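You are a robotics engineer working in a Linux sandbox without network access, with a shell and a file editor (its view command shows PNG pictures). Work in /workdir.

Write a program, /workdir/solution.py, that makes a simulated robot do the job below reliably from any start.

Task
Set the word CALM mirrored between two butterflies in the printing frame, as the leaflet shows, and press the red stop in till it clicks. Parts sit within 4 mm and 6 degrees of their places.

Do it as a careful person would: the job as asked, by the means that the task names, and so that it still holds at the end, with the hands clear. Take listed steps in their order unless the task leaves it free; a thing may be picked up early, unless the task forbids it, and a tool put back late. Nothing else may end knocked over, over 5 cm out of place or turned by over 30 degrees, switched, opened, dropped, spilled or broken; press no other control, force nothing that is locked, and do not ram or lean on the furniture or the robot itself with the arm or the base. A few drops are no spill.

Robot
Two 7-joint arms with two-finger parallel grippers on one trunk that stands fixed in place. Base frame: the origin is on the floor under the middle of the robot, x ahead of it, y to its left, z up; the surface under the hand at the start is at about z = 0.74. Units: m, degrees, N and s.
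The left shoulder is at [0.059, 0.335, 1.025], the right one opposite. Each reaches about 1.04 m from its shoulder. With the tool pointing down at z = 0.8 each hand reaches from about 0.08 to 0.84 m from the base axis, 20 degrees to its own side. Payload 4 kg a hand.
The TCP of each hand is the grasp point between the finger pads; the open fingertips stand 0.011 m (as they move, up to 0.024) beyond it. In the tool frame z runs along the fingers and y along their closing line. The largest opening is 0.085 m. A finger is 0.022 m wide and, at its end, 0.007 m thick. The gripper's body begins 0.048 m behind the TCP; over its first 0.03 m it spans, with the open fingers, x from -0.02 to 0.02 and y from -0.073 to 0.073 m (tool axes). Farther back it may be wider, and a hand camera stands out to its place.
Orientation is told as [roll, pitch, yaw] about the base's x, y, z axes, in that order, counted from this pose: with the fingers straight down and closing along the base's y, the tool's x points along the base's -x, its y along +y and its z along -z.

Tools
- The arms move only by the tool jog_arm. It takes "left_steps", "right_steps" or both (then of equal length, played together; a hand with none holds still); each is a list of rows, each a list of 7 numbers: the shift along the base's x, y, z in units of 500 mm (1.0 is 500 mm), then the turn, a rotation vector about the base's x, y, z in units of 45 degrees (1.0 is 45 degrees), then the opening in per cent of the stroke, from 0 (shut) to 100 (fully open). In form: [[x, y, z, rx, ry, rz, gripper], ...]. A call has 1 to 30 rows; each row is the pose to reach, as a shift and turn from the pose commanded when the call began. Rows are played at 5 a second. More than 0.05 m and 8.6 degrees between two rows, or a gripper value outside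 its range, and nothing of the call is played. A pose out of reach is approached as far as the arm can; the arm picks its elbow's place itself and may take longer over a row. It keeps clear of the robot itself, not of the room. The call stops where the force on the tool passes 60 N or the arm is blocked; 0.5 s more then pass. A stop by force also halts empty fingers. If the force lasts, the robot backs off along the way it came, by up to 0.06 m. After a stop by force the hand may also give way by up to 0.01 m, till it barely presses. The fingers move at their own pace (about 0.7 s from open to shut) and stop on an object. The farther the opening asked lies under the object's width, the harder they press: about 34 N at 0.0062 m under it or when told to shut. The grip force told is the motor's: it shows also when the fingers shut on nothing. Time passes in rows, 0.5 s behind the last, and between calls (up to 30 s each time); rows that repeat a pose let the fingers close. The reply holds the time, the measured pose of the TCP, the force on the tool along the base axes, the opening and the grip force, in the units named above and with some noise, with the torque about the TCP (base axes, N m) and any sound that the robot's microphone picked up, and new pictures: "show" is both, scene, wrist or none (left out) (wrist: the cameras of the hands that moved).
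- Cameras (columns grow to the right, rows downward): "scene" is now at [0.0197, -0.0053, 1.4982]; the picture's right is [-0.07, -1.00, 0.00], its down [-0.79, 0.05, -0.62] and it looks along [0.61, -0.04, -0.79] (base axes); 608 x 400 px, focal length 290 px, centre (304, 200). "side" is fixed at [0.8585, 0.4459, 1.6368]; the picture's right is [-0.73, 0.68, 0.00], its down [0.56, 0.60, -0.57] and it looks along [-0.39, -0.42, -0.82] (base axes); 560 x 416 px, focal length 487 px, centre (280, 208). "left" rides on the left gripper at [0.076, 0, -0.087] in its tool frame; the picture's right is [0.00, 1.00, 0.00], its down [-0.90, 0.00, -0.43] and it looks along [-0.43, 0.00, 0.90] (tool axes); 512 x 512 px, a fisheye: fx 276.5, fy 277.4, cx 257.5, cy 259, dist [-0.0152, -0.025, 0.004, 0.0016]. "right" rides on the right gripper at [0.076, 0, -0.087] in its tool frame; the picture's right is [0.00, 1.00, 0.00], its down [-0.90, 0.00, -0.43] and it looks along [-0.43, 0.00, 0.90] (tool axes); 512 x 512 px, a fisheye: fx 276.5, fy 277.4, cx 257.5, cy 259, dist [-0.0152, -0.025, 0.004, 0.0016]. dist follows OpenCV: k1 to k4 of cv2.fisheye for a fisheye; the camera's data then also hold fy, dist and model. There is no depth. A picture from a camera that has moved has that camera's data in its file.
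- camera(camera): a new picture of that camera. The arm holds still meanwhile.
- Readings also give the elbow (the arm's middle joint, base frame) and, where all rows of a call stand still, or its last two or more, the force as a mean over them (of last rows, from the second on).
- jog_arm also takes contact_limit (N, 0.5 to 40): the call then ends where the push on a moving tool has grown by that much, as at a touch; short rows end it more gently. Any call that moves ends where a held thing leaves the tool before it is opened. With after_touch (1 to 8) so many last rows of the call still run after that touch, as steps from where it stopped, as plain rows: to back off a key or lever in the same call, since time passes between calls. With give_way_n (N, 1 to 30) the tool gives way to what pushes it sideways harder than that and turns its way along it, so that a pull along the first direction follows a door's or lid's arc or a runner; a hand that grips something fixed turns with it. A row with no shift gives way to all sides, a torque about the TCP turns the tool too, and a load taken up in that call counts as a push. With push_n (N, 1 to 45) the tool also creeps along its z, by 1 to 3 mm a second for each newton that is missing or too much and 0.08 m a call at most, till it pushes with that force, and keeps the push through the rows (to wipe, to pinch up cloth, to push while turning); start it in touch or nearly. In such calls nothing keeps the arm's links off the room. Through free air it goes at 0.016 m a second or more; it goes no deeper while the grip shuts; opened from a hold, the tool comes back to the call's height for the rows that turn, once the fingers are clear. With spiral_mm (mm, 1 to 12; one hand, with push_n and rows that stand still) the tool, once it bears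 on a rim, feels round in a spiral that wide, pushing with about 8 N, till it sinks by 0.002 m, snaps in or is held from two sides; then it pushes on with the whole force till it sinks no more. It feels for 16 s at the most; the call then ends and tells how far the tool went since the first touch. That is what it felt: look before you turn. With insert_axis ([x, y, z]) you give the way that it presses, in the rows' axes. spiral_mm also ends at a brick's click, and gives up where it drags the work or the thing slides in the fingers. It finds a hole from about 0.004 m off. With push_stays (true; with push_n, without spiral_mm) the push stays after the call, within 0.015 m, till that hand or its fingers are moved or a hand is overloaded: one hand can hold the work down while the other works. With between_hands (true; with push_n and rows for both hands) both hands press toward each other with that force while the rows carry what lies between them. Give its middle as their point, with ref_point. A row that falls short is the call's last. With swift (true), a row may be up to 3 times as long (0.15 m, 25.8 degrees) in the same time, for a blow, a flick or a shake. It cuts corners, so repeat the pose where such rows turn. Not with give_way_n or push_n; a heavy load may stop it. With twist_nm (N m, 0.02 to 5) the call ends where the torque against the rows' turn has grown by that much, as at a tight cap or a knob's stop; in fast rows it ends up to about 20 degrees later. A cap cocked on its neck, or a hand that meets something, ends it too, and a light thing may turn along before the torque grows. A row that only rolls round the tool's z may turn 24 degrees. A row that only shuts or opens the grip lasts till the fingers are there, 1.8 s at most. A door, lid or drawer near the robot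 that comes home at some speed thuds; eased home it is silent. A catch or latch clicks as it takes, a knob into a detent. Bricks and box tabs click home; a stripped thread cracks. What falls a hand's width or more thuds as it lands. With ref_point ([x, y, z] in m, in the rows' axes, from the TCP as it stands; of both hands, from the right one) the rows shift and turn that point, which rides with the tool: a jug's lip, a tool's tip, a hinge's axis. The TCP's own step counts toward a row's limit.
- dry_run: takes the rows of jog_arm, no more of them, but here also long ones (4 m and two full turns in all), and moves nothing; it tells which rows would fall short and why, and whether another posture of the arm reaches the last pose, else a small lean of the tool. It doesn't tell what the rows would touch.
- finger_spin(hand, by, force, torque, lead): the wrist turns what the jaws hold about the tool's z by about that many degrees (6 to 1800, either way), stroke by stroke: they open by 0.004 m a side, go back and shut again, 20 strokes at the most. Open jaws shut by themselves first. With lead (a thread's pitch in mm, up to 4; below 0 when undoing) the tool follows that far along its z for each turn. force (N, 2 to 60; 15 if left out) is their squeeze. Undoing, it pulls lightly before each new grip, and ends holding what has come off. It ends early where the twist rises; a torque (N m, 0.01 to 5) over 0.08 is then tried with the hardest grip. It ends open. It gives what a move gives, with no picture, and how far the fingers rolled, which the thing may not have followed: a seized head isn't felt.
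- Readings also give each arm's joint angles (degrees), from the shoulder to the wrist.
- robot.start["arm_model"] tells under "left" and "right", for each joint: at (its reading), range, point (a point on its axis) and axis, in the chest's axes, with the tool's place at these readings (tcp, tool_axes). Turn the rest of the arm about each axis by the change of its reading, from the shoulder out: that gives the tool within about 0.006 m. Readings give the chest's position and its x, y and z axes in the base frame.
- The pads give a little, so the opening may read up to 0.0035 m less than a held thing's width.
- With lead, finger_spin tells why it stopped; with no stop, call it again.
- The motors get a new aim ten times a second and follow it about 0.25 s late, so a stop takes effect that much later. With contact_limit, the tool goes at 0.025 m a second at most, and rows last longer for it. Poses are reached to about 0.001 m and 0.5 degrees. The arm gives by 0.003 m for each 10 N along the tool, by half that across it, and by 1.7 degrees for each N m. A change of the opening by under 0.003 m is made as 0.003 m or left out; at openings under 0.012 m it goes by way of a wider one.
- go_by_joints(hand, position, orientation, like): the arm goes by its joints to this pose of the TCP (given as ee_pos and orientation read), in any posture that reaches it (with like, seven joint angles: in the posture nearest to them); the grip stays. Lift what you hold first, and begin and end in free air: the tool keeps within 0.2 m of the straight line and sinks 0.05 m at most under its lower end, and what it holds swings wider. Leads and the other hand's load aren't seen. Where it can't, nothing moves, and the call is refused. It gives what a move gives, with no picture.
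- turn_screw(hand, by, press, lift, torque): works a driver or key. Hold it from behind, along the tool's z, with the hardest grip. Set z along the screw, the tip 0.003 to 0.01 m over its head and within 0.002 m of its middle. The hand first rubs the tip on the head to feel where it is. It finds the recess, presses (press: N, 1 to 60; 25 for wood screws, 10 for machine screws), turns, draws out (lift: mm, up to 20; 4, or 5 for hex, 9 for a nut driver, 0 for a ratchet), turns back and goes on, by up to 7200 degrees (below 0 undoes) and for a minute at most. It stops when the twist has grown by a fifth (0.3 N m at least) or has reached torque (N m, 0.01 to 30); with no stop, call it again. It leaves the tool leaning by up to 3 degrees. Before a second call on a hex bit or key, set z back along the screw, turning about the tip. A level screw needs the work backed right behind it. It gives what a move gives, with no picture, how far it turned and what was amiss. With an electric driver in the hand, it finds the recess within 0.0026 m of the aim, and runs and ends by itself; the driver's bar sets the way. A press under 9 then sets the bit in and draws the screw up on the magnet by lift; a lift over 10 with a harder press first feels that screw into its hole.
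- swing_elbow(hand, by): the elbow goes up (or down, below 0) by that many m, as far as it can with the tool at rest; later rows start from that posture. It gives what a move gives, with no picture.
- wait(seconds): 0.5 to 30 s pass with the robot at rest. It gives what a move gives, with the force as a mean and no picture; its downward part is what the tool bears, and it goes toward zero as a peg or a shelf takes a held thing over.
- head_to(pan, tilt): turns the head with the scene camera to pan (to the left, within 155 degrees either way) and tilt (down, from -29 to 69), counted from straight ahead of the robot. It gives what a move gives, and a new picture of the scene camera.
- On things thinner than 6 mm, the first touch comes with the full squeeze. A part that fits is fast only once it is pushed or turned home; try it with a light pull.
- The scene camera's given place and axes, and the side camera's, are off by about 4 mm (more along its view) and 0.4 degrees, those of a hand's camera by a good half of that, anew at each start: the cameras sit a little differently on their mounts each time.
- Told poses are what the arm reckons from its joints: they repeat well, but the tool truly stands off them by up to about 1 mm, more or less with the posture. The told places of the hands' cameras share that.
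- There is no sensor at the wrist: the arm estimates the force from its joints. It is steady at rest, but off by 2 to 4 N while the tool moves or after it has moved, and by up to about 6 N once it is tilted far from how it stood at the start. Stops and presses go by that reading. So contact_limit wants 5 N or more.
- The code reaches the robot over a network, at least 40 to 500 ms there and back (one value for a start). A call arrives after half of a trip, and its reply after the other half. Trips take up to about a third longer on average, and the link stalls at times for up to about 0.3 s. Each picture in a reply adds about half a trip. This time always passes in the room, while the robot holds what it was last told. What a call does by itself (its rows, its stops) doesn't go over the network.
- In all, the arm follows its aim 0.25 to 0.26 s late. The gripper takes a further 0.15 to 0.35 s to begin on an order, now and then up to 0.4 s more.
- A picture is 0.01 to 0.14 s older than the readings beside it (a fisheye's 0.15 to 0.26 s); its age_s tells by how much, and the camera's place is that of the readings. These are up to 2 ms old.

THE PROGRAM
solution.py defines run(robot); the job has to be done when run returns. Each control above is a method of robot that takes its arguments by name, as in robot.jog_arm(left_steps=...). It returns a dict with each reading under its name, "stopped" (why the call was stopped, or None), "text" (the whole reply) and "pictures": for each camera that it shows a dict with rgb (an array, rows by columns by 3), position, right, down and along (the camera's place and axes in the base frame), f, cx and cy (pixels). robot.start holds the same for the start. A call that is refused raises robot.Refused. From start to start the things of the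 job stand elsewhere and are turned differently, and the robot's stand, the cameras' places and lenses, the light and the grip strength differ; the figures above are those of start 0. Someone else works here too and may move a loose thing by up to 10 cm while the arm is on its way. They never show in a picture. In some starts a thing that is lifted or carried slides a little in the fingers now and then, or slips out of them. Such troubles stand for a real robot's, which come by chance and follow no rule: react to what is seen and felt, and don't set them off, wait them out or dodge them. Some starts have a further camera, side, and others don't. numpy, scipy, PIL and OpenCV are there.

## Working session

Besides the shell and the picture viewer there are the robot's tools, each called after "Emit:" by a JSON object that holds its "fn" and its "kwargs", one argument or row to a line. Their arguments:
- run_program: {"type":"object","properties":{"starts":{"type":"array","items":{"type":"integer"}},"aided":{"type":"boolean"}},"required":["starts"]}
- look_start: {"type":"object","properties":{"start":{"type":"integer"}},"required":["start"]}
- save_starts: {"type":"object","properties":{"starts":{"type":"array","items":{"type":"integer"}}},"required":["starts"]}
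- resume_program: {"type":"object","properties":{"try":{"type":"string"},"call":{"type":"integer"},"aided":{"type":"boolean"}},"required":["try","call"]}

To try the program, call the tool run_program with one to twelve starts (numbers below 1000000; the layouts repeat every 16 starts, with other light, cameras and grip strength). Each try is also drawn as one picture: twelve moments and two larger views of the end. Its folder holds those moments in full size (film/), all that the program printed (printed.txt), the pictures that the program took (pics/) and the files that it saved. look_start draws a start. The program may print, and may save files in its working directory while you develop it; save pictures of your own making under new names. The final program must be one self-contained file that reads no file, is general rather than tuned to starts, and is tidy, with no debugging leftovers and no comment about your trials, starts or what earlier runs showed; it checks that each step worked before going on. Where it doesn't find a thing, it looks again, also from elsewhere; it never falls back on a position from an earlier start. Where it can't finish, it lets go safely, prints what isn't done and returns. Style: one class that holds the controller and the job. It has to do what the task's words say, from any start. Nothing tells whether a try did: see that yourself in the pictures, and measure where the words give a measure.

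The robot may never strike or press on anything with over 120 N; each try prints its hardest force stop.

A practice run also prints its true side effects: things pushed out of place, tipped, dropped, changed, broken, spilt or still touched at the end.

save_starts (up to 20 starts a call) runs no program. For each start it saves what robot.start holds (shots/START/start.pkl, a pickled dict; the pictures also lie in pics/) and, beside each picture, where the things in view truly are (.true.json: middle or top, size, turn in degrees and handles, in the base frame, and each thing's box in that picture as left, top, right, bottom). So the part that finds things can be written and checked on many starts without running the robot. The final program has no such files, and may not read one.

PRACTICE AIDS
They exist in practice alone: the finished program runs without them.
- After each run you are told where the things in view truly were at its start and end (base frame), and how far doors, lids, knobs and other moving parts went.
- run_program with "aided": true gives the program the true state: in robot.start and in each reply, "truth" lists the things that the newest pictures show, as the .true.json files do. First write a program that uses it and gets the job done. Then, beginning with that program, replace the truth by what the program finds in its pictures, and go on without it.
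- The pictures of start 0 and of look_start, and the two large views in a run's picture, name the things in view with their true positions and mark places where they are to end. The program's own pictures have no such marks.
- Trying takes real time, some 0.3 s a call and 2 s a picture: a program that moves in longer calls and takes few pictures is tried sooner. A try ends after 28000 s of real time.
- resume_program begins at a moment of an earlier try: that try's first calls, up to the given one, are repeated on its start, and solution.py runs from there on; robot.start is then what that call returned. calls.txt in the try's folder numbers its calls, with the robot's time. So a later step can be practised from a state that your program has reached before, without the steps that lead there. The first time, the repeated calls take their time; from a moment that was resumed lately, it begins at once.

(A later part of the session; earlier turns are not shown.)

Emit:
{"fn": "run_program", "kwargs": {
  "starts": [100,101,102,103,104,105,106,107,108,109,110,111]
}}

```text
start 100: the program ran to its end; ended at 830 s after 400 calls; force stops 0; side effects: none; picture: runs/025_start100/film.png
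truly, at the start (base frame, m): printing frame middle [0.636, 0.018, 0.75], turned -171.0 degrees; butterfly ornament middle [0.796, 0.197, 0.756], turned -97.0 degrees; letter m block middle [0.657, 0.4, 0.758], turned -139.0 degrees; letter l block middle [0.732, -0.37, 0.758], turned -59.0 degrees; letter a block middle [0.58, 0.319, 0.756], turned -100.0 degrees; letter c block middle [0.573, -0.221, 0.755], turned 126.0 degrees; butterfly ornament middle [0.678, -0.379, 0.758], turned 91.0 degrees; end stop middle [0.623, -0.347, 0.754], turned -121.0 degrees; sorts board middle [0.692, -0.272, 0.743], turned -92.0 degrees; type board middle [0.695, 0.296, 0.743], turned -100.0 degrees; letter p block middle [0.746, -0.299, 0.758], turned -88.0 degrees; letter e block middle [0.748, 0.307, 0.758], turned -105.0 degrees
truly, at the end (base frame, m): printing frame middle [0.637, 0.018, 0.75], turned -171.0 degrees; butterfly ornament middle [0.713, 0.03, 0.762], turned -171.0 degrees; letter m block middle [0.681, 0.025, 0.762], turned -171.0 degrees; letter l block middle [0.656, 0.021, 0.762], turned -171.0 degrees; letter a block middle [0.632, 0.017, 0.762], turned -171.0 degrees; letter c block middle [0.607, 0.014, 0.762], turned -171.0 degrees; butterfly ornament middle [0.579, 0.009, 0.762], turned -171.0 degrees; end stop middle [0.552, 0.005, 0.762], turned -171.0 degrees; type board middle [0.695, 0.296, 0.743], turned -100.0 degrees; sorts board middle [0.692, -0.272, 0.743], turned -92.0 degrees; letter p block middle [0.746, -0.299, 0.758], turned -88.0 degrees; letter e block middle [0.748, 0.307, 0.758], turned -105.0 degrees
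Trying again: the M slipped out of the fingers.
Trying again: the stop doesn't click this way up.
The line is set and the stop has clicked.
time [829.6, 400] cpu 41

start 101: the program ran to its end; ended at 919 s after 481 calls; force stops 0; side effects: none; picture: runs/025_start101/film.png
truly, at the start (base frame, m): printing frame middle [0.705, -0.173, 0.75], turned 27.0 degrees; butterfly ornament middle [0.605, 0.123, 0.758], turned -84.0 degrees; letter m block middle [0.699, 0.18, 0.758], turned 156.0 degrees; letter l block middle [0.767, -0.526, 0.758], turned 139.0 degrees; letter a block middle [0.593, 0.202, 0.758], turned -130.0 degrees; letter c block middle [0.675, -0.481, 0.758], turned 8.0 degrees; butterfly ornament middle [0.627, -0.437, 0.758], turned -166.0 degrees; end stop middle [0.653, -0.58, 0.754], turned -55.0 degrees; sorts board middle [0.687, -0.458, 0.743], turned -71.0 degrees; type board middle [0.667, 0.111, 0.743], turned -97.0 degrees; letter p block middle [0.747, -0.464, 0.758], turned -67.0 degrees; letter e block middle [0.72, 0.125, 0.758], turned -102.0 degrees
truly, at the end (base frame, m): printing frame middle [0.705, -0.173, 0.75], turned 27.0 degrees; butterfly ornament middle [0.758, -0.147, 0.762], turned 27.0 degrees; letter m block middle [0.666, -0.194, 0.762], turned 27.0 degrees; letter l block middle [0.688, -0.182, 0.762], turned 27.0 degrees; letter a block middle [0.709, -0.171, 0.762], turned 27.0 degrees; letter c block middle [0.732, -0.16, 0.762], turned 27.0 degrees; butterfly ornament middle [0.637, -0.208, 0.762], turned 27.0 degrees; end stop middle [0.782, -0.135, 0.762], turned -153.0 degrees; sorts board middle [0.687, -0.458, 0.743], turned -71.0 degrees
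Trying again: the butterfly slipped out of the fingers.
Trying again: the butterfly slipped out of the fingers.
Trying again: the stop slipped out of the fingers.
Trying again: the stop slipped out of the fingers.
Trying again: the stop slipped out of the fingers.
Trying again: the stop slipped out of the fingers.
The line is set and the stop has clicked.
time [918.6, 481] cpu 61

start 102: the program ran to its end; ended at 661 s after 386 calls; force stops 0; side effects: none; picture: runs/025_start102/film.png
truly, at the start (base frame, m): printing frame middle [0.608, -0.191, 0.75], turned 133.0 degrees; butterfly ornament middle [0.705, 0.022, 0.758], turned 139.0 degrees; letter m block middle [0.591, 0.151, 0.758], turned -110.0 degrees; letter l block middle [0.557, -0.351, 0.756], turned -12.0 degrees; letter a block middle [0.533, 0.231, 0.758], turned 179.0 degrees; letter c block middle [0.575, -0.453, 0.758], turned -7.0 degrees; butterfly ornament middle [0.683, -0.552, 0.758], turned 139.0 degrees; end stop middle [0.608, -0.563, 0.754], turned -164.0 degrees; type board middle [0.628, 0.118, 0.743], turned -92.0 degrees; letter e block middle [0.679, 0.136, 0.758], turned -97.0 degrees; sorts board middle [0.642, -0.47, 0.743], turned -90.0 degrees; letter p block middle [0.697, -0.495, 0.758], turned -86.0 degrees
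truly, at the end (base frame, m): printing frame middle [0.608, -0.191, 0.75], turned 133.0 degrees; butterfly ornament middle [0.661, -0.247, 0.762], turned 133.0 degrees; letter m block middle [0.639, -0.223, 0.762], turned 133.0 degrees; letter l block middle [0.622, -0.205, 0.762], turned 133.0 degrees; letter a block middle [0.605, -0.188, 0.762], turned 133.0 degrees; letter c block middle [0.588, -0.169, 0.762], turned 133.0 degrees; butterfly ornament middle [0.568, -0.148, 0.762], turned 134.0 degrees; end stop middle [0.608, -0.563, 0.754], turned -165.0 degrees; sorts board middle [0.642, -0.47, 0.743], turned -90.0 degrees; letter p block middle [0.697, -0.495, 0.758], turned -86.0 degrees; type board middle [0.628, 0.118, 0.743], turned -92.0 degrees; letter e block middle [0.679, 0.136, 0.758], turned -97.0 degrees
Trying again: the M slipped out of the fingers.
Trying again: no hand can take the stop.
Trying again: no hand can take the stop.
Trying again: no hand can take the stop.
Trying again: no hand can take the stop.
Trying again: no hand can take the stop.
Trying again: no hand can take the stop.
Trying again: no hand can take the stop.
Trying again: no hand can take the stop.
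Not done: the stop couldn't be set. Still to be set: stop.
time [661.0, 386] cpu 55

start 103: the program ran to its end; ended at 536 s after 290 calls; force stops 0; side effects: none; picture: runs/025_start103/film.png
truly, at the start (base frame, m): printing frame middle [0.601, -0.011, 0.75], turned -72.0 degrees; butterfly ornament middle [0.601, 0.379, 0.758], turned 32.0 degrees; letter m block middle [0.657, 0.208, 0.758], turned -109.0 degrees; letter l block middle [0.543, -0.337, 0.758], turned -60.0 degrees; letter a block middle [0.473, 0.2, 0.754], turned 6.0 degrees; letter c block middle [0.64, -0.224, 0.758], turned 111.0 degrees; butterfly ornament middle [0.504, -0.414, 0.756], turned 116.0 degrees; end stop middle [0.605, -0.44, 0.754], turned -92.0 degrees; type board middle [0.591, 0.281, 0.743], turned -86.0 degrees; letter e block middle [0.639, 0.305, 0.758], turned -91.0 degrees; wood type leaflet middle [0.847, 0.05, 0.873], turned -85.0 degrees; sorts board middle [0.617, -0.335, 0.743], turned -86.0 degrees
truly, at the end (base frame, m): printing frame middle [0.601, -0.011, 0.75], turned -72.0 degrees; butterfly ornament middle [0.577, 0.063, 0.762], turned -72.0 degrees; letter m block middle [0.587, 0.032, 0.762], turned -72.0 degrees; letter l block middle [0.595, 0.007, 0.762], turned -72.0 degrees; letter a block middle [0.602, -0.015, 0.762], turned -72.0 degrees; letter c block middle [0.61, -0.039, 0.762], turned -72.0 degrees; butterfly ornament middle [0.619, -0.067, 0.762], turned -72.0 degrees; end stop middle [0.627, -0.092, 0.762], turned 108.0 degrees; type board middle [0.591, 0.281, 0.743], turned -86.0 degrees; sorts board middle [0.617, -0.335, 0.743], turned -86.0 degrees; letter e block middle [0.639, 0.305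, 0.758], turned -91.0 degrees; letter p block middle [0.674, -0.356, 0.758], turned -82.0 degrees
Trying again: the C slipped out of the fingers.
Trying again: the stop slipped out of the fingers.
The line is set and the stop has clicked.
time [535.8, 290] cpu 42

start 104: the program ran to its end; ended at 816 s after 461 calls; force stops 0; side effects: none; picture: runs/025_start104/film.png
truly, at the start (base frame, m): printing frame middle [0.655, -0.08, 0.75], turned -136.0 degrees; butterfly ornament middle [0.679, 0.166, 0.758], turned -156.0 degrees; letter m block middle [0.574, 0.39, 0.757], turned 45.0 degrees; letter l block middle [0.523, -0.379, 0.755], turned 34.0 degrees; letter a block middle [0.638, 0.395, 0.755], turned 99.0 degrees; letter c block middle [0.544, -0.308, 0.758], turned 107.0 degrees; butterfly ornament middle [0.717, -0.312, 0.758], turned 170.0 degrees; end stop middle [0.633, -0.41, 0.754], turned 22.0 degrees; type board middle [0.629, 0.272, 0.743], turned -94.0 degrees; letter e block middle [0.68, 0.288, 0.758], turned -99.0 degrees; sorts board middle [0.644, -0.331, 0.743], turned -91.0 degrees
truly, at the end (base frame, m): printing frame middle [0.655, -0.079, 0.75], turned -136.0 degrees; butterfly ornament middle [0.71, -0.026, 0.762], turned -136.0 degrees; letter m block middle [0.687, -0.048, 0.762], turned -136.0 degrees; letter l block middle [0.669, -0.066, 0.762], turned -136.0 degrees; letter a block middle [0.652, -0.082, 0.762], turned -136.0 degrees; letter c block middle [0.634, -0.1, 0.762], turned -136.0 degrees; butterfly ornament middle [0.613, -0.12, 0.762], turned -136.0 degrees; end stop middle [0.593, -0.139, 0.762], turned 44.0 degrees; type board middle [0.629, 0.272, 0.743], turned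 -94.0 degrees; sorts board middle [0.644, -0.331, 0.743], turned -91.0 degrees; letter e block middle [0.68, 0.288, 0.758], turned -99.0 degrees; letter p block middle [0.699, -0.355, 0.758], turned -88.0 degrees
Trying again: the stop doesn't click this way up.
Trying again: the fingers didn't close on the stop.
The line is set and the stop has clicked.
time [816.3, 461] cpu 46

start 105: the program ran to its end; ended at 505 s after 265 calls; force stops 0; side effects: none; picture: runs/025_start105/film.png
truly, at the start (base frame, m): printing frame middle [0.645, 0.01, 0.75], turned 116.0 degrees; butterfly ornament middle [0.562, 0.22, 0.758], turned 108.0 degrees; letter m block middle [0.758, 0.166, 0.752], turned 25.0 degrees; letter l block middle [0.546, -0.358, 0.758], turned -87.0 degrees; letter a block middle [0.658, 0.389, 0.758], turned -135.0 degrees; letter c block middle [0.677, -0.274, 0.758], turned 11.0 degrees; butterfly ornament middle [0.616, -0.297, 0.758], turned 57.0 degrees; end stop middle [0.589, -0.406, 0.757], turned -79.0 degrees; type board middle [0.636, 0.292, 0.743], turned -90.0 degrees; letter e block middle [0.686, 0.311, 0.758], turned -95.0 degrees; sorts board middle [0.622, -0.318, 0.743], turned -79.0 degrees; letter p block middle [0.681, -0.332, 0.758], turned -75.0 degrees
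truly, at the end (base frame, m): printing frame middle [0.645, 0.01, 0.75], turned 116.0 degrees; butterfly ornament middle [0.62, 0.063, 0.762], turned 116.0 degrees; letter m block middle [0.665, -0.03, 0.762], turned 116.0 degrees; letter l block middle [0.654, -0.007, 0.762], turned 116.0 degrees; letter a block middle [0.644, 0.014, 0.762], turned 116.0 degrees; letter c block middle [0.633, 0.037, 0.762], turned 116.0 degrees; butterfly ornament middle [0.679, -0.06, 0.762], turned 116.0 degrees; end stop middle [0.608, 0.087, 0.762], turned -64.0 degrees; sorts board middle [0.622, -0.318, 0.743], turned -79.0 degrees; type board middle [0.636, 0.292, 0.743], turned -90.0 degrees; letter p block middle [0.681, -0.332, 0.758], turned -75.0 degrees; letter e block middle [0.686, 0.311, 0.758], turned -95.0 degrees
Trying again: the butterfly slipped out of the fingers.
The line is set and the stop has clicked.
time [505.4, 265] cpu 32

start 106: the program ran to its end; ended at 691 s after 395 calls; force stops 0; side effects: none; picture: runs/025_start106/film.png
truly, at the start (base frame, m): printing frame middle [0.585, -0.086, 0.75], turned 56.0 degrees; butterfly ornament middle [0.685, 0.246, 0.758], turned -90.0 degrees; letter m block middle [0.558, 0.209, 0.758], turned 87.0 degrees; letter l block middle [0.618, -0.47, 0.758], turned -43.0 degrees; letter a block middle [0.468, 0.295, 0.756], turned -170.0 degrees; letter c block middle [0.625, -0.282, 0.758], turned 173.0 degrees; butterfly ornament middle [0.568, -0.271, 0.758], turned -60.0 degrees; end stop middle [0.486, -0.466, 0.754], turned -97.0 degrees; type board middle [0.587, 0.24, 0.743], turned -88.0 degrees; letter e block middle [0.636, 0.261, 0.758], turned -93.0 degrees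; sorts board middle [0.574, -0.368, 0.743], turned -96.0 degrees; letter p block middle [0.626, -0.399, 0.758], turned -92.0 degrees; wood type leaflet middle [0.841, -0.046, 0.873], turned -83.0 degrees
truly, at the end (base frame, m): printing frame middle [0.585, -0.086, 0.75], turned 56.0 degrees; butterfly ornament middle [0.618, -0.037, 0.762], turned 56.0 degrees; letter m block middle [0.56, -0.123, 0.762], turned 56.0 degrees; letter l block middle [0.574, -0.102, 0.762], turned 56.0 degrees; letter a block middle [0.587, -0.083, 0.762], turned 56.0 degrees; letter c block middle [0.602, -0.062, 0.762], turned 56.0 degrees; butterfly ornament middle [0.542, -0.15, 0.762], turned 56.0 degrees; end stop middle [0.633, -0.015, 0.762], turned 56.0 degrees; sorts board middle [0.574, -0.368, 0.743], turned -96.0 degrees; letter p block middle [0.626, -0.399, 0.758], turned -92.0 degrees; type board middle [0.587, 0.24, 0.743], turned -88.0 degrees; letter e block middle [0.637, 0.261, 0.758], turned -93.0 degrees
Trying again: the butterfly slipped out of the fingers.
Trying again: the A slipped out of the fingers.
Trying again: the stop doesn't click this way up.
The line is set and the stop has clicked.
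time [690.5, 395] cpu 43

start 107: the program ran to its end; ended at 486 s after 267 calls; force stops 0; side effects: none; picture: runs/025_start107/film.png
truly, at the start (base frame, m): printing frame middle [0.604, 0.007, 0.75], turned 68.0 degrees; butterfly ornament middle [0.63, 0.266, 0.758], turned -88.0 degrees; letter m block middle [0.699, 0.191, 0.756], turned -25.0 degrees; letter l block middle [0.669, -0.407, 0.756], turned -141.0 degrees; letter a block middle [0.496, 0.23, 0.758], turned -159.0 degrees; letter c block middle [0.559, -0.368, 0.758], turned 7.0 degrees; butterfly ornament middle [0.587, -0.265, 0.758], turned -47.0 degrees; end stop middle [0.512, -0.406, 0.754], turned -136.0 degrees; sorts board middle [0.561, -0.36, 0.743], turned -119.0 degrees; type board middle [0.573, 0.285, 0.743], turned -86.0 degrees; letter e block middle [0.621, 0.308, 0.758], turned -91.0 degrees; letter p block middle [0.597, -0.408, 0.758], turned -115.0 degrees; wood type leaflet middle [0.866, -0.005, 0.873], turned -84.0 degrees
truly, at the end (base frame, m): printing frame middle [0.604, 0.007, 0.75], turned 68.0 degrees; butterfly ornament middle [0.626, 0.061, 0.762], turned 68.0 degrees; letter m block middle [0.587, -0.034, 0.762], turned 68.0 degrees; letter l block middle [0.597, -0.011, 0.762], turned 68.0 degrees; letter a block middle [0.605, 0.011, 0.762], turned 68.0 degrees; letter c block middle [0.615, 0.035, 0.762], turned 68.0 degrees; butterfly ornament middle [0.575, -0.065, 0.762], turned 68.0 degrees; end stop middle [0.636, 0.086, 0.762], turned -112.0 degrees; sorts board middle [0.561, -0.36, 0.743], turned -119.0 degrees; letter p block middle [0.597, -0.408, 0.758], turned -115.0 degrees; type board middle [0.573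, 0.285, 0.743], turned -86.0 degrees; letter e block middle [0.621, 0.308, 0.758], turned -91.0 degrees
The line is set and the stop has clicked.
time [485.8, 267] cpu 34

start 108: the program ran to its end; ended at 737 s after 347 calls; force stops 0; side effects: none; picture: runs/025_start108/film.png
truly, at the start (base frame, m): printing frame middle [0.615, -0.192, 0.75], turned -143.0 degrees; butterfly ornament middle [0.678, 0.221, 0.758], turned 92.0 degrees; letter m block middle [0.63, 0.097, 0.758], turned -176.0 degrees; letter l block middle [0.676, -0.367, 0.758], turned 141.0 degrees; letter a block middle [0.614, 0.041, 0.758], turned -5.0 degrees; letter c block middle [0.527, -0.499, 0.752], turned 173.0 degrees; butterfly ornament middle [0.544, -0.392, 0.755], turned -161.0 degrees; end stop middle [0.625, -0.566, 0.752], turned -107.0 degrees; type board middle [0.63, 0.134, 0.743], turned -90.0 degrees; letter e block middle [0.681, 0.154, 0.758], turned -95.0 degrees; sorts board middle [0.664, -0.446, 0.743], turned -92.0 degrees; letter p block middle [0.718, -0.472, 0.758], turned -88.0 degrees
truly, at the end (base frame, m): printing frame middle [0.616, -0.191, 0.75], turned -143.0 degrees; butterfly ornament middle [0.569, -0.227, 0.762], turned -143.0 degrees; letter m block middle [0.652, -0.164, 0.762], turned -143.0 degrees; letter l block middle [0.631, -0.18, 0.762], turned -143.0 degrees; letter a block middle [0.613, -0.194, 0.762], turned -143.0 degrees; letter c block middle [0.592, -0.21, 0.762], turned -143.0 degrees; butterfly ornament middle [0.677, -0.145, 0.762], turned -143.0 degrees; end stop middle [0.547, -0.243, 0.762], turned 37.0 degrees; sorts board middle [0.664, -0.446, 0.743], turned -92.0 degrees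; type board middle [0.63, 0.134, 0.743], turned -90.0 degrees; letter p block middle [0.718, -0.472, 0.758], turned -88.0 degrees; letter e block middle [0.681, 0.154, 0.758], turned -95.0 degrees
The line is set and the stop has clicked.
time [736.6, 347] cpu 60

start 109: the program ran to its end; ended at 490 s after 279 calls; force stops 0; side effects: none; picture: runs/025_start109/film.png
truly, at the start (base frame, m): printing frame middle [0.609, -0.038, 0.75], turned -111.0 degrees; butterfly ornament middle [0.676, 0.178, 0.758], turned -114.0 degrees; letter m block middle [0.624, 0.261, 0.758], turned 53.0 degrees; letter l block middle [0.551, -0.338, 0.758], turned -7.0 degrees; letter a block middle [0.614, 0.352, 0.758], turned 100.0 degrees; letter c block middle [0.641, -0.354, 0.758], turned -68.0 degrees; butterfly ornament middle [0.545, -0.217, 0.758], turned 104.0 degrees; end stop middle [0.605, -0.431, 0.751], turned -116.0 degrees; type board middle [0.641, 0.271, 0.743], turned -85.0 degrees; sorts board middle [0.64, -0.308, 0.743], turned -91.0 degrees; letter e block middle [0.689, 0.295, 0.758], turned -90.0 degrees; letter p block middle [0.694, -0.334, 0.758], turned -87.0 degrees; wood type leaflet middle [0.884, -0.114, 0.873], turned -94.0 degrees
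truly, at the end (base frame, m): printing frame middle [0.609, -0.038, 0.75], turned -111.0 degrees; butterfly ornament middle [0.636, 0.034, 0.762], turned -111.0 degrees; letter m block middle [0.625, 0.004, 0.762], turned -111.0 degrees; letter l block middle [0.616, -0.02, 0.762], turned -111.0 degrees; letter a block middle [0.608, -0.042, 0.762], turned -111.0 degrees; letter c block middle [0.599, -0.066, 0.762], turned -111.0 degrees; butterfly ornament middle [0.589, -0.093, 0.762], turned -111.0 degrees; end stop middle [0.579, -0.118, 0.762], turned 69.0 degrees; sorts board middle [0.64, -0.308, 0.743], turned -91.0 degrees; type board middle [0.641, 0.271, 0.743], turned -85.0 degrees; letter p block middle [0.694, -0.334, 0.758], turned -87.0 degrees; letter e block middle [0.689, 0.295, 0.758], turned -90.0 degrees
Trying again: the A isn't where it was.
The line is set and the stop has clicked.
time [490.0, 279] cpu 30

start 110: the program ran to its end; ended at 783 s after 394 calls; force stops 0; side effects: none; picture: runs/025_start110/film.png
truly, at the start (base frame, m): printing frame middle [0.63, -0.07, 0.75], turned -86.0 degrees; butterfly ornament middle [0.609, 0.136, 0.758], turned -160.0 degrees; letter m block middle [0.52, 0.14, 0.758], turned 81.0 degrees; letter l block middle [0.634, -0.338, 0.758], turned 17.0 degrees; letter a block middle [0.59, 0.311, 0.758], turned -49.0 degrees; letter c block middle [0.579, -0.228, 0.752], turned 82.0 degrees; butterfly ornament middle [0.524, -0.358, 0.758], turned 36.0 degrees; end stop middle [0.57, -0.486, 0.751], turned -89.0 degrees; type board middle [0.582, 0.236, 0.743], turned -97.0 degrees; letter e block middle [0.634, 0.249, 0.758], turned -102.0 degrees; sorts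 board middle [0.575, -0.363, 0.743], turned -89.0 degrees; letter p block middle [0.63, -0.387, 0.758], turned -85.0 degrees
truly, at the end (base frame, m): printing frame middle [0.63, -0.07, 0.75], turned -86.0 degrees; butterfly ornament middle [0.625, 0.007, 0.762], turned -86.0 degrees; letter m block middle [0.627, -0.025, 0.762], turned -86.0 degrees; letter l block middle [0.629, -0.051, 0.762], turned -86.0 degrees; letter a block middle [0.631, -0.074, 0.762], turned -86.0 degrees; letter c block middle [0.633, -0.1, 0.762], turned -86.0 degrees; butterfly ornament middle [0.634, -0.129, 0.762], turned -86.0 degrees; end stop middle [0.636, -0.155, 0.762], turned 94.0 degrees; sorts board middle [0.575, -0.363, 0.743], turned -89.0 degrees; letter p block middle [0.63, -0.387, 0.758], turned -85.0 degrees; type board middle [0.582, 0.236, 0.743], turned -97.0 degrees; letter e block middle [0.634, 0.249, 0.758], turned -102.0 degrees
Trying again: the stop doesn't click this way up.
The line is set and the stop has clicked.
time [783.1, 394] cpu 50

start 111: the program ran to its end; ended at 889 s after 448 calls; force stops 0; side effects: none; picture: runs/025_start111/film.png
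truly, at the start (base frame, m): printing frame middle [0.708, -0.005, 0.75], turned -12.0 degrees; butterfly ornament middle [0.653, 0.241, 0.758], turned -37.0 degrees; letter m block middle [0.747, 0.337, 0.758], turned 67.0 degrees; letter l block middle [0.625, -0.205, 0.758], turned -133.0 degrees; letter a block middle [0.749, 0.216, 0.758], turned -97.0 degrees; letter c block middle [0.776, -0.217, 0.758], turned -40.0 degrees; butterfly ornament middle [0.574, -0.326, 0.758], turned -156.0 degrees; end stop middle [0.577, -0.403, 0.748], turned -19.0 degrees; type board middle [0.666, 0.288, 0.743], turned -108.0 degrees; sorts board middle [0.693, -0.301, 0.743], turned -105.0 degrees
truly, at the end (base frame, m): printing frame middle [0.708, -0.004, 0.75], turned -11.0 degrees; butterfly ornament middle [0.633, 0.011, 0.762], turned -11.0 degrees; letter m block middle [0.664, 0.005, 0.762], turned -11.0 degrees; letter l block middle [0.689, 0.0, 0.762], turned -11.0 degrees; letter a block middle [0.713, -0.005, 0.762], turned -11.0 degrees; letter c block middle [0.737, -0.01, 0.762], turned -11.0 degrees; butterfly ornament middle [0.766, -0.015, 0.762], turned -11.0 degrees; end stop middle [0.792, -0.021, 0.762], turned 168.0 degrees; type board middle [0.666, 0.288, 0.743], turned -108.0 degrees; sorts board middle [0.693, -0.301, 0.743], turned -105.0 degrees; letter e block middle [0.72, 0.292, 0.758], turned -113.0 degrees; letter p block middle [0.74, -0.339, 0.758], turned -101.0 degrees
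Trying again: the stop doesn't click this way up.
Trying again: the stop doesn't click this way up.
The line is set and the stop has clicked.
time [888.8, 448] cpu 51
```

```bash
cd /workdir && grep -n "=====" runs/025_start102/log.txt | head -12; n=$(grep -n "===== stop" runs/025_start102/log.txt | head -1 | cut -d: -f1); sed -n "$n,$((n+50))p" runs/025_start102/log.txt | cut -c1-420
```

```text
47:[21 52s] ===== butterfly 52.500
97:[54 118s] ===== M 118.400
139:[87 171s] ===== M 171.000
185:[124 236s] ===== M 236.300
234:[155 289s] ===== L 289.000
281:[184 344s] ===== A 343.900
328:[214 402s] ===== C 401.700
376:[245 460s] ===== butterfly 459.600
424:[273 510s] ===== stop 510.500
444:[288 532s] ===== stop 531.700
463:[302 550s] ===== stop 550.500
482:[316 568s] ===== stop 568.500
[273 510s] ===== stop 510.500
[274 516s]    . r 20  [ 600.5 -491.4  834.8] [  0.2   0.3 -74.7] F [-0.4 -1.6 -1.4] gap 85.1 q [79 80 96 76] E [ 0.33 -0.65  1.11]  
[275 518s]    . r 7  [ 607.6 -562.9  832.8] [  0.1   0.1 -42.8] F [ 0.1  0.5 -0.6] gap 85.1 q [ 71  83  97 119] E [ 0.31 -0.66  1.1 ]  
[276 518s] snap 59
[277 523s]    . r 16  [ 607.5 -562.8  833.2] [   0.1    0.3 -132.9] F [ 0.1 -0.5  0.4] gap 85.1 q [72 79 93 30] E [ 0.31 -0.66  1.12]  
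[278 523s] snap 60
[278 523s]   found ['stop 0.77* [ 608.52 -562.23  754.45] yaw -61.8 tilt 89']
[278 523s]   found ['A 0.31 [ 633.67 -557.35  751.52] yaw -78.6 tilt 179', 'P 0.29 [ 635.26 -555.48  759.71] yaw 101.6 tilt 95']
[278 523s] inspected stop 0.77* [ 608.52 -562.23  754.45] yaw -61.8 tilt 90 (array([-0.  ,  0.02, -0.01]), array([0.06, 0.04, 0.01]), np.float64(0.0))
[279 523s] dry right right hand would fall short: row 3 (row 3: joint 1 at its end (1 is at the shoulder); short by 0.05 m and 2.0 degrees; another posture of the arm reaches the last pose)
[280 523s] dry right right hand would fall short: row 3 (row 3: joint 1 at its end (1 is at the shoulder); short by 0.05 m and 2.0 degrees; another posture of the arm reaches the last pose)
[281 523s] dry right right hand would fall short: row 4 (row 4: joint 1 at its end (1 is at the shoulder); short by 0.05 m and 2.0 degrees; another posture of the arm reaches the last pose)
[282 523s] dry right right hand would fall short: row 3 (row 3: joint 1 at its end (1 is at the shoulder); short by 0.05 m and 9.0 degrees; another posture of the arm reaches the last pose)
[283 523s] dry right right hand would fall short: row 5 (row 5: joint 1 at its end (1 is at the shoulder); short by 0.05 m and 16.0 degrees; another posture of the arm reaches the last pose)
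[284 523s] dry right right hand would fall short: row 4 (row 4: joint 1 at its end (1 is at the shoulder); short by 0.049 m and 13.0 degrees; another posture of the arm reaches the last pose)
[285 523s] dry right right hand would fall short: row 3 (row 3: joint 1 at its end (1 is at the shoulder); short by 0.05 m and 9.0 degrees; another posture of the arm reaches the last pose)
[286 523s] dry right right hand would fall short: row 4 (row 4: joint 1 at its end (1 is at the shoulder); short by 0.049 m and 9.0 degrees; another posture of the arm reaches the last pose)
[286 523s] TROUBLE no hand can take the stop
[287 530s]    . r 2  [ 607.5 -562.8  833.1] [   0.1    0.3 -132.9] F [ 0.2 -0.8  0.4] gap 85.1 q [72 79 93 30] E [ 0.31 -0.66  1.12]  
[288 532s]    . r 5  [ 607.2 -562.4  868.7] [   0.1    0.3 -132.9] F [0.2 0.1 0.2] gap 85.1 q [70 78 97 31] E [ 0.31 -0.65  1.13]  
[288 532s] ===== stop 531.700
[289 536s]    . r 16  [ 608.6 -562.5  834.7] [  0.2   0.1 -42.7] F [ 0.6 -0.4 -0.6] gap 85.1 q [ 71  83  98 120] E [ 0.31 -0.66  1.1 ]  
[290 536s] snap 61
[291 540s]    . r 16  [ 609.2 -562.3  833.7] [  -0.1    0.  -132.7] F [ 0.2 -0.9 -0.8] gap 85.1 q [71 80 95 30] E [ 0.31 -0.66  1.11]  
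[292 540s] snap 62
[292 540s]   found ['stop 0.71* [ 608.62 -562.46  754.32] yaw -76.7 tilt 90', 'butterfly 0.00 [ 602.05 -564.44  751.9 ] yaw 12.4 tilt 168']
[292 540s]   found ['L 0.29 [ 633.21 -558.73  754.01] yaw 6.4 tilt 18', 'A 0.29 [ 636.18 -556.12  755.89] yaw -175.7 tilt 167']
[292 540s] inspected stop 0.71* [ 608.62 -562.46  754.32] yaw -76.7 tilt 90 (array([-0.  ,  0.02, -0.01]), array([0.06, 0.04, 0.01]), np.float64(0.0))
[293 540s] dry right right hand would fall short: row 3 (row 3: joint 1 at its end (1 is at the shoulder); short by 0.05 m and 2.0 degrees; another posture of the arm reaches the last pose)
[294 540s] dry right right hand would fall short: row 3 (row 3: joint 1 at its end (1 is at the shoulder); short by 0.05 m and 1.0 degrees; another posture of the arm reaches the last pose)
[295 540s] dry right right hand would fall short: row 4 (row 4: joint 1 at its end (1 is at the shoulder); short by 0.05 m and 2.0 degrees; another posture of the arm reaches the last pose)
[296 540s] dry right right hand would fall short: row 3 (row 3: joint 1 at its end (1 is at the shoulder); short by 0.049 m and 9.0 degrees; another posture of the arm reaches the last pose)
[297 540s] dry right right hand would fall short: row 5 (row 5: joint 1 at its end (1 is at the shoulder); short by 0.05 m and 16.0 degrees; another posture of the arm reaches the last pose)
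[298 540s] dry right right hand would fall short: row 4 (row 4: joint 1 at its end (1 is at the shoulder); short by 0.05 m and 13.0 degrees; another posture of the arm reaches the last pose)
[299 540s] dry right right hand would fall short: row 3 (row 3: joint 1 at its end (1 is at the shoulder); short by 0.049 m and 9.0 degrees; another posture of the arm reaches the last pose)
[300 540s] dry right right hand would fall short: row 4 (row 4: joint 1 at its end (1 is at the shoulder); short by 0.05 m and 9.0 degrees; another posture of the arm reaches the last pose)
[300 540s] TROUBLE no hand can take the stop
[301 549s]    . r 2  [ 609.3 -562.4  833.8] [  -0.1    0.  -132.7] F [ 0.5 -0.8 -0.4] gap 85.1 q [71 80 95 30] E [ 0.31 -0.66  1.11]  
[302 550s]    . r 5  [ 608.6 -562.3  869.3] [  -0.1    0.  -132.7] F [ 0.8 -0.5 -0.8] gap 85.1 q [69 78 97 31] E [ 0.31 -0.65  1.13]  
[302 550s] ===== stop 550.500
[303 554s]    . r 16  [ 608.8 -562.4  834. ] [  0.2   0.1 -42.8] F [-0.2 -0.5 -0.7] gap 85.1 q [ 71  84  98 119] E [ 0.31 -0.66  1.09]  
[304 554s] snap 63
[305 559s]    . r 16  [ 608.8 -562.7  833.9] [  -0.2    0.  -132.8] F [-1.3  0.4  0.3] gap 85.1 q [71 80 95 30] E [ 0.31 -0.66  1.11]  
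[306 559s] snap 64
[306 559s]   found ['stop 0.72* [ 608.54 -562.4   754.1 ] yaw -66.1 tilt 89']
[306 559s]   found ['C 0.31 [ 636.67 -557.63  757.02] yaw -79.0 tilt 163', 'P 0.31 [ 636.76 -556.07  761.24] yaw 95.9 tilt 175']
[306 559s] inspected stop 0.72* [ 608.54 -562.4   754.1 ] yaw -66.1 tilt 90 (array([-0.  ,  0.02, -0.01]), array([0.06, 0.04, 0.01]), np.float64(0.0))
[307 559s] dry right right hand would fall short: row 3 (row 3: joint 1 at its end (1 is at the shoulder); short by 0.05 m and 2.0 degrees; another posture of the arm reaches the last pose)
[308 559s] dry right right hand would fall short: row 3 (row 3: joint 1 at its end (1 is at the shoulder); short by 0.05 m and 2.0 degrees; another posture of the arm reaches the last pose)
[309 559s] dry right right hand would fall short: row 4 (row 4: joint 1 at its end (1 is at the shoulder); short by 0.05 m and 2.0 degrees; another posture of the arm reaches the last pose)
[310 559s] dry right right hand would fall short: row 3 (row 3: joint 1 at its end (1 is at the shoulder); short by 0.049 m and 9.0 degrees; another posture of the arm reaches the last pose)
```

```bash
cd /workdir && for s in 101 111; do echo == $s; n=$(grep -n "===== stop" runs/025_start$s/log.txt | head -1 | cut -d: -f1); tail -n +$n runs/025_start$s/log.txt | grep -v "   \. \|found\|snap \|dry\|^   \|frame\|above\|entry" | cut -c1-190; done
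```

```text
== 101
[341 634s] ===== stop 634.500
[345 644s] inspected stop 0.75* [ 654.78 -579.31  753.93] yaw -23.5 tilt 90 (array([ 0.  ,  0.03, -0.01]), array([0.05, 0.03, 0.01]), np.float64(19.29002571105957))
[348 644s] plan right False 3.354 0.042 grip [0. 1. 0.] [ 0.5   0.   -0.87] [-15.22   0.    18.37] [ 0.4  -0.02  0.75] [0. 0. 1.]
[352 653s] last look stop 0.74* [ 654.24 -579.5   754.12] yaw 16.6 tilt 90 [-0.54 -0.18  0.19]
[355 658s] gripped [-0.17  0.    0.42] 30.000
[357 664s] TROUBLE the stop slipped out of the fingers
[359 668s] ===== stop 667.600
[364 681s] inspected None None
[368 693s] inspected stop 0.79* [476.39   3.98 751.05] yaw 13.7 tilt 0 None
[369 693s] plan right True 1.361 0.048 grip [-0. -1. -0.] [ 0.34  0.   -0.94] [ 1.02  0.   24.36] [ 0.78 -0.14  0.76] [ 0. -0.  1.]
[373 701s] last look stop 0.56* [476.23   3.73 751.07] yaw -166.3 tilt 0 [-0.16 -0.25  0.02]
[376 706s] gripped [0.23 0.   0.37] 30.000
[378 710s] TROUBLE the stop slipped out of the fingers
[380 713s] ===== stop 713.000
[384 721s] inspected stop 0.69* [527.38 -62.13 747.08] yaw 13.3 tilt 90 None
[385 721s] plan right False 3.500 0.048 grip [0. 1. 0.] [ 0.71  0.   -0.71] [-22.29   0.    16.63] [ 0.4  -0.02  0.75] [0. 0. 1.]
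[389 730s] last look stop 0.78* [527.92 -62.26 750.53] yaw 74.9 tilt 94 [ 0.54 -0.13  3.45]
[392 735s] gripped [-0.55  0.    0.81] 30.500
[394 738s] TROUBLE the stop slipped out of the fingers
[396 741s] ===== stop 741.400
[400 751s] inspected None None
[404 761s] inspected stop 0.78* [527.11   0.15 748.04] yaw -144.7 tilt 90 (array([ 0.04,  0.03, -0.01]), array([0.02, 0.02, 0.01]), np.float64(80.53768920898438))
[406 768s] plan left False 4.026 0.048 grip [-0. -1. -0.] [ 0.71  0.   -0.71] [-19.46   0.    19.46] [ 0.4  -0.02  0.75] [0. 0. 1.]
[410 774s] last look stop 0.75* [527.15   0.36 747.89] yaw -133.4 tilt 90 [ 0.05  0.2  -0.15]
[413 780s] gripped [0.59 0.   0.76] 30.000
[416 786s] held False 0.419 [ 0.69  0.11 -0.68] [-0. -0.  0.]
[416 786s] held True 0.670 [ 0.43 -0.12  2.23] [ 0.    8.38 -0.  ]
[418 793s] put down [-0.32  0.22 -1.58]
[420 796s] ===== stop 795.900
[424 803s] inspected stop 0.72* [403.37 -22.36 750.65] yaw 179.4 tilt 0 None
[426 808s] plan right True 1.300 0.048 grip [-0. -1. -0.] [ 0.34  0.   -0.94] [ 1.02  0.   24.36] [ 0.78 -0.14  0.76] [ 0. -0.  1.]
[430 815s] last look stop 0.67* [405.16 -21.88 751.49] yaw -179.8 tilt 7 [1.79 0.48 0.84]
[433 820s] gripped [ 0.67  0.   -0.3 ] 30.000
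[435 825s] TROUBLE the stop slipped out of the fingers
[437 829s] ===== stop 828.900
[441 838s] inspected None None
[445 848s] inspected stop 0.72* [ 588.48 -108.34  750.81] yaw 136.1 tilt 0 None
[446 848s] plan right True 1.000 0.048 grip [-0. -1. -0.] [ 0.34  0.   -0.94] [ 1.02  0.   24.36] [ 0.78 -0.14  0.76] [ 0. -0.  1.]
[450 854s] last look stop 0.55* [ 588.3  -108.23  752.31] yaw 135.5 tilt 0 [-0.18  0.11  1.5 ]
[453 859s] gripped [-0.27  0.    0.36] 30.000
[459 870s] held True 0.508 [-0.34  0.05  1.32] [-0.  0.  0.]
[459 870s] held False 0.696 [-0.78  0.05  2.37] [-0.   4.8  0. ]
[463 877s] lowered [ 1.1  -0.25  2.6 ]
[465 879s] seated [ 0.97 -0.3   2.6 ]
[469 884s] sits 6 stop 0.61* [ 782.74 -134.5   762.2 ] yaw 27.0 tilt 0 [1.65 0.29 0.17] [ 0.06 -0.04  0.08]
[473 896s] press 10 [-0.67  0.55  0.17] False
[474 898s] HEARD snap
[474 898s] press 16 [-0.97  0.55 -0.83] True
[480 914s] sits 0 butterfly 0.80* [ 636.73 -208.24  759.65] yaw 27.0 tilt 0 [-1.56 -0.77 -0.7 ] [0.05 0.14 0.16]
[480 914s] sits 1 M 0.75* [ 665.9  -193.36  759.82] yaw 26.9 tilt 0 [-1.33 -0.66 -0.53] [0.09 0.24 0.05]
[480 914s] sits 2 L 0.74* [ 689.01 -181.67  759.81] yaw 26.7 tilt 0 [-0.94 -0.66 -0.54] [ 0.    0.06 -0.08]
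[480 914s] sits 3 A 0.82* [ 709.82 -170.62  759.86] yaw 26.9 tilt 0 [-0.87 -0.18 -0.49] [-0.06 -0.03  0.06]
[480 914s] sits 4 C 0.77* [ 732.79 -158.91  760.2 ] yaw 26.8 tilt 0 [-0.59 -0.1  -0.15] [-0.03 -0.01 -0.07]
[480 914s] sits 5 butterfly 0.83* [ 759.35 -145.86  760.12] yaw 27.0 tilt 0 [ 0.   -0.44 -0.23] [ 0.   -0.25  0.21]
[480 914s] sits 6 stop 0.66* [ 783.51 -133.03  761.33] yaw 26.9 tilt 0 [ 2.34  0.11 -0.52] [-0.09 -0.02  0.1 ]
== 111
[196 358s] ===== stop 357.800
[200 366s] inspected stop 0.82* [ 577.61 -403.    748.16] yaw 37.5 tilt 90 (array([ 0.02,  0.03, -0.01]), array([0.02, 0.04, 0.01]), np.float64(75.96376037597656))
[201 366s] plan right False 10.833 0.041 grip [0. 0. 1.] [1. 0. 0.] [-20.03   0.     0.  ] [ 0.4  -0.    0.75] [-1.  0.  0.]
[205 373s] last look stop 0.67* [ 577.82 -402.44  749.22] yaw -146.6 tilt 90 [0.21 0.56 1.07]
[208 379s] gripped [-0.16  0.    0.05] 23.200
[211 384s] held True 0.622 [ 0.03 -0.06  0.33] [-0.  0. -0.]
[211 384s] held False 0.708 [ 0.58 -0.05 -0.48] [ 0.    1.64 -0.  ]
[213 391s] put down [-0.28  0.41  0.7 ]
[215 394s] ===== stop 393.800
[219 402s] inspected stop 0.84* [399.58  -4.39 748.18] yaw 100.5 tilt 90 None
[221 407s] plan left False 4.942 0.048 grip [0. 1. 0.] [ 0.5   0.   -0.87] [-16.22   0.    20.1 ] [ 0.44 -0.    0.75] [0. 0. 1.]
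[225 414s] last look stop 0.85* [398.63  -5.37 748.  ] yaw 166.3 tilt 90 [-0.95 -0.98 -0.18]
[228 420s] gripped [-0.32  0.   -0.34] 30.000
[231 426s] held True 0.732 [-0.07  0.04 -0.06] [ 0. -0. -0.]
[231 426s] held False 0.793 [-1.13 -0.05  1.31] [ 0.   -0.56 -0.  ]
[233 432s] put down [-0.35 -1.13 -0.26]
[235 435s] ===== stop 434.900
[239 443s] inspected stop 0.74* [439.64  -5.34 751.07] yaw 30.2 tilt 0 None
[240 443s] plan left True 2.311 0.048 grip [0. 1. 0.] [ 0.5   0.   -0.87] [-0.73  0.   24.37] [ 0.79 -0.02  0.76] [ 0. -0.  1.]
[244 450s] last look stop 0.85* [439.8   -5.47 751.23] yaw 29.3 tilt 0 [ 0.16 -0.13  0.16]
[247 456s] gripped [0.22 0.   0.34] 30.000
[252 463s] held True 0.639 [ 0.03 -0.05  0.01] [-0.  0. -0.]
[252 463s] held False 0.729 [-0.07 -0.04  0.23] [ 0.    3.26 -0.  ]
[256 471s] lowered [ 0.92 -0.59  9.84]
[259 476s] lowered [-0.17 -0.08  8.94]
[262 482s] lowered [-0.44  0.68  2.44]
[264 484s] seated [ 1.21  0.82 -0.06]
[268 489s] sits 6 stop 0.72* [790.11 -21.93 761.85] yaw -12.0 tilt 0 [0.3  0.34 0.24] [-0.04 -0.11 -0.01]
[275 513s] press 10 [-0.15 -0.3  -0.44] False
[276 515s] press 16 [-0.35 -0.4  -0.64] False
[277 517s] press 22 [-0.45 -0.4  -0.74] False
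[278 519s] press 30 [ 0.55 -1.    0.06] False
[279 522s] TROUBLE the stop doesn't click this way up
[281 525s] ===== stop 525.000
[286 539s] inspected stop 0.63* [788.43 -20.55 767.12] yaw 165.4 tilt 107 (array([-0.01,  0.  , -0.02]), array([0.04, 0.04, 0.01]), np.float64(79.3803482055664))
[287 539s] plan right False 11.818 0.042 grip [0. 1. 0.] [ 0.71  0.   -0.71] [-19.46   0.     8.14] [ 0.4  -0.    0.75] [-1.  0.  0.]
[291 555s] last look stop 0.62* [788.09 -19.28 766.6 ] yaw 155.6 tilt 60 [-0.34  1.27 -0.52]
[294 561s] gripped [-1.1   0.    1.17] 30.800
[298 570s] held False 0.107 [-3.7  -0.02  3.62] [-0.  0.  0.]
[298 570s] held True 0.343 [ 2.01 -0.19  3.35] [ -0.   -10.36   0.  ]
[300 574s] put down [-0.2   0.58  8.53]
[302 578s] ===== stop 577.700
[307 588s] inspected stop 0.81* [393.23  12.21 751.24] yaw 115.0 tilt 0 None
[308 588s] plan right True 2.454 0.048 grip [0. 1. 0.] [ 0.5   0.   -0.87] [-0.73  0.   24.37] [ 0.79 -0.02  0.76] [-0.  0.  1.]
[313 600s] last look stop 0.85* [394.    11.68 751.3 ] yaw 114.2 tilt 0 [ 0.77 -0.53  0.06]
[316 606s] gripped [0.57 0.   0.63] 30.000
[322 619s] held True 0.556 [ 0.02 -0.   -0.03] [ 0.  0. -0.]
[322 619s] held False 0.749 [ 0.26 -0.   -0.48] [ 0.    3.72 -0.  ]
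[326 627s] lowered [1.12 0.04 9.4 ]
[329 632s] lowered [0.28 0.18 2.7 ]
[331 635s] seated [ 1.37  0.81 -0.3 ]
[335 639s] sits 6 stop 0.63* [791.61 -19.99 762.26] yaw -11.7 tilt 0 [0.38 0.39 0.22] [-0.05 -0.08 -0.01]
[340 657s] press 10 [-0.91  0.54 -0.97] False
[341 659s] press 16 [-1.11  0.64 -0.87] False
[342 661s] press 22 [-1.31  0.64 -0.97] False
[343 663s] press 30 [-0.41 -0.26 -0.47] False
[344 666s] TROUBLE the stop doesn't click this way up
[346 669s] ===== stop 668.700
[351 683s] inspected stop 0.83* [792.58 -20.54 762.53] yaw -13.1 tilt 0 (array([-0.01,  0.  , -0.02]), array([0.04, 0.04, 0.01]), np.float64(78.6900634765625))
[352 683s] plan right False 22.614 0.038 grip [-0. -1. -0.] [-0.5   0.    0.87] [  5.83   0.   -26.1 ] [ 0.4  -0.    0.75] [ 0.  0. -1.]
[356 695s] last look stop 0.67* [792.21 -19.54 764.85] yaw 168.6 tilt 180 [-0.37  1.    2.32]
[359 700s] gripped [-0.36  0.    0.31] 30.000
[363 709s] held False 0.602 [-1.56 -0.09  2.73] [-0. -0.  0.]
[363 709s] held True 0.685 [-1.71  0.02  0.89] [  0.   -11.22  -0.  ]
[365 715s] put down [0.4  0.3  1.67]
[367 718s] ===== stop 718.000
[371 727s] inspected stop 0.78* [396.91   2.5  751.4 ] yaw 121.0 tilt 0 None
[372 727s] plan right False 10.757 0.034 grip [-1. -0. -0.] [ 0.   -0.5   0.87] [  0.    11.16 -19.33] [ 0.4  -0.    0.76] [0. 1. 0.]
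[376 737s] last look stop 0.82* [397.22   2.96 751.68] yaw 119.6 tilt 180 [0.3  0.46 0.29]
[379 742s] gripped [0.24 0.   0.72] 16.000
[383 751s] held True 0.641 [ 0.52  0.02 -0.32] [-0. -0.  0.]
[383 751s] held False 0.765 [-0.15 -0.01  0.68] [-0.   -1.69  0.  ]
[385 757s] put down [-0.17  0.04  1.  ]
[387 760s] ===== stop 760.100
[391 769s] inspected stop 0.73* [399.27  -2.82 754.87] yaw -120.7 tilt 90 None
[392 769s] plan right False 3.187 0.034 grip [-1. -0. -0.] [ 0.   -0.87 -0.5 ] [ 0.   15.6  13.62] [ 0.4  -0.    0.75] [0. 0. 1.]
[396 777s] last look stop 0.81* [398.95  -2.68 755.24] yaw -119.2 tilt 90 [-0.32  0.15  0.37]
[399 782s] gripped [-0.3   0.   -0.08] 16.000
[402 788s] held True 0.543 [ 0.6  -0.02 -0.39] [-0. -0.  0.]
[402 788s] held False 0.747 [ 0.57  0.02 -0.33] [-0.   -2.45  0.  ]
[404 794s] put down [0.5  0.16 0.67]
[406 797s] ===== stop 797.300
[410 806s] inspected stop 0.75* [400.03  -2.85 751.26] yaw -120.0 tilt 0 None
[411 806s] plan right True 2.488 0.048 grip [0. 1. 0.] [ 0.5   0.   -0.87] [-0.73  0.   24.37] [ 0.79 -0.02  0.76] [-0.  0.  1.]
[415 813s] last look stop 0.86* [400.07  -2.3  751.7 ] yaw -120.9 tilt 0 [0.05 0.55 0.44]
[418 819s] gripped [ 0.18  0.   -0.3 ] 30.000
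[424 830s] held True 0.586 [0.2  0.01 0.28] [ 0.  0. -0.]
[424 830s] held False 0.777 [ 0.4   0.02 -0.13] [ 0.   3.8 -0. ]
[428 838s] lowered [0.87 0.45 2.91]
[430 841s] seated [1.66 0.65 1.31]
[434 846s] sits 6 stop 0.66* [793.73 -20.52 762.6 ] yaw -11.7 tilt 0 [ 2.46 -0.04  0.39] [-0.   -0.13  0.  ]
[439 864s] press 10 [0.31 0.63 0.07] False
[440 866s] HEARD snap
[440 866s] press 16 [-0.39  0.33 -1.13] True
[447 884s] sits 0 butterfly 0.84* [632.81  11.9  760.45] yaw -11.6 tilt 0 [-0.52 -0.18  0.47] [ 0.04 -0.03  0.01]
[447 884s] sits 1 M 0.81* [664.84   5.38 760.64] yaw -11.6 tilt 0 [-0.34 -0.11  0.66] [-0.04 -0.08  0.02]
[447 884s] sits 2 L 0.77* [690.02   0.19 760.41] yaw -11.6 tilt 0 [-0.13 -0.14  0.43] [ 0.11 -0.07 -0.02]
[447 884s] sits 3 A 0.81* [713.25  -4.07 760.36] yaw -11.5 tilt 0 [-0.02  0.36  0.38] [-0.07 -0.06  0.08]
[447 884s] sits 4 C 0.78* [738.17  -9.81 760.21] yaw -11.6 tilt 0 [ 0.05 -0.25  0.23] [ 0.09 -0.08  0.06]
[447 884s] sits 5 butterfly 0.80* [766.97 -15.   760.33] yaw -11.6 tilt 0 [0.3  0.46 0.35] [-0.1   0.03  0.04]
[447 884s] sits 6 stop 0.83* [793.39 -20.7  761.65] yaw -11.6 tilt 0 [2.32 0.19 0.17] [-0.03 -0.12  0.01]
```

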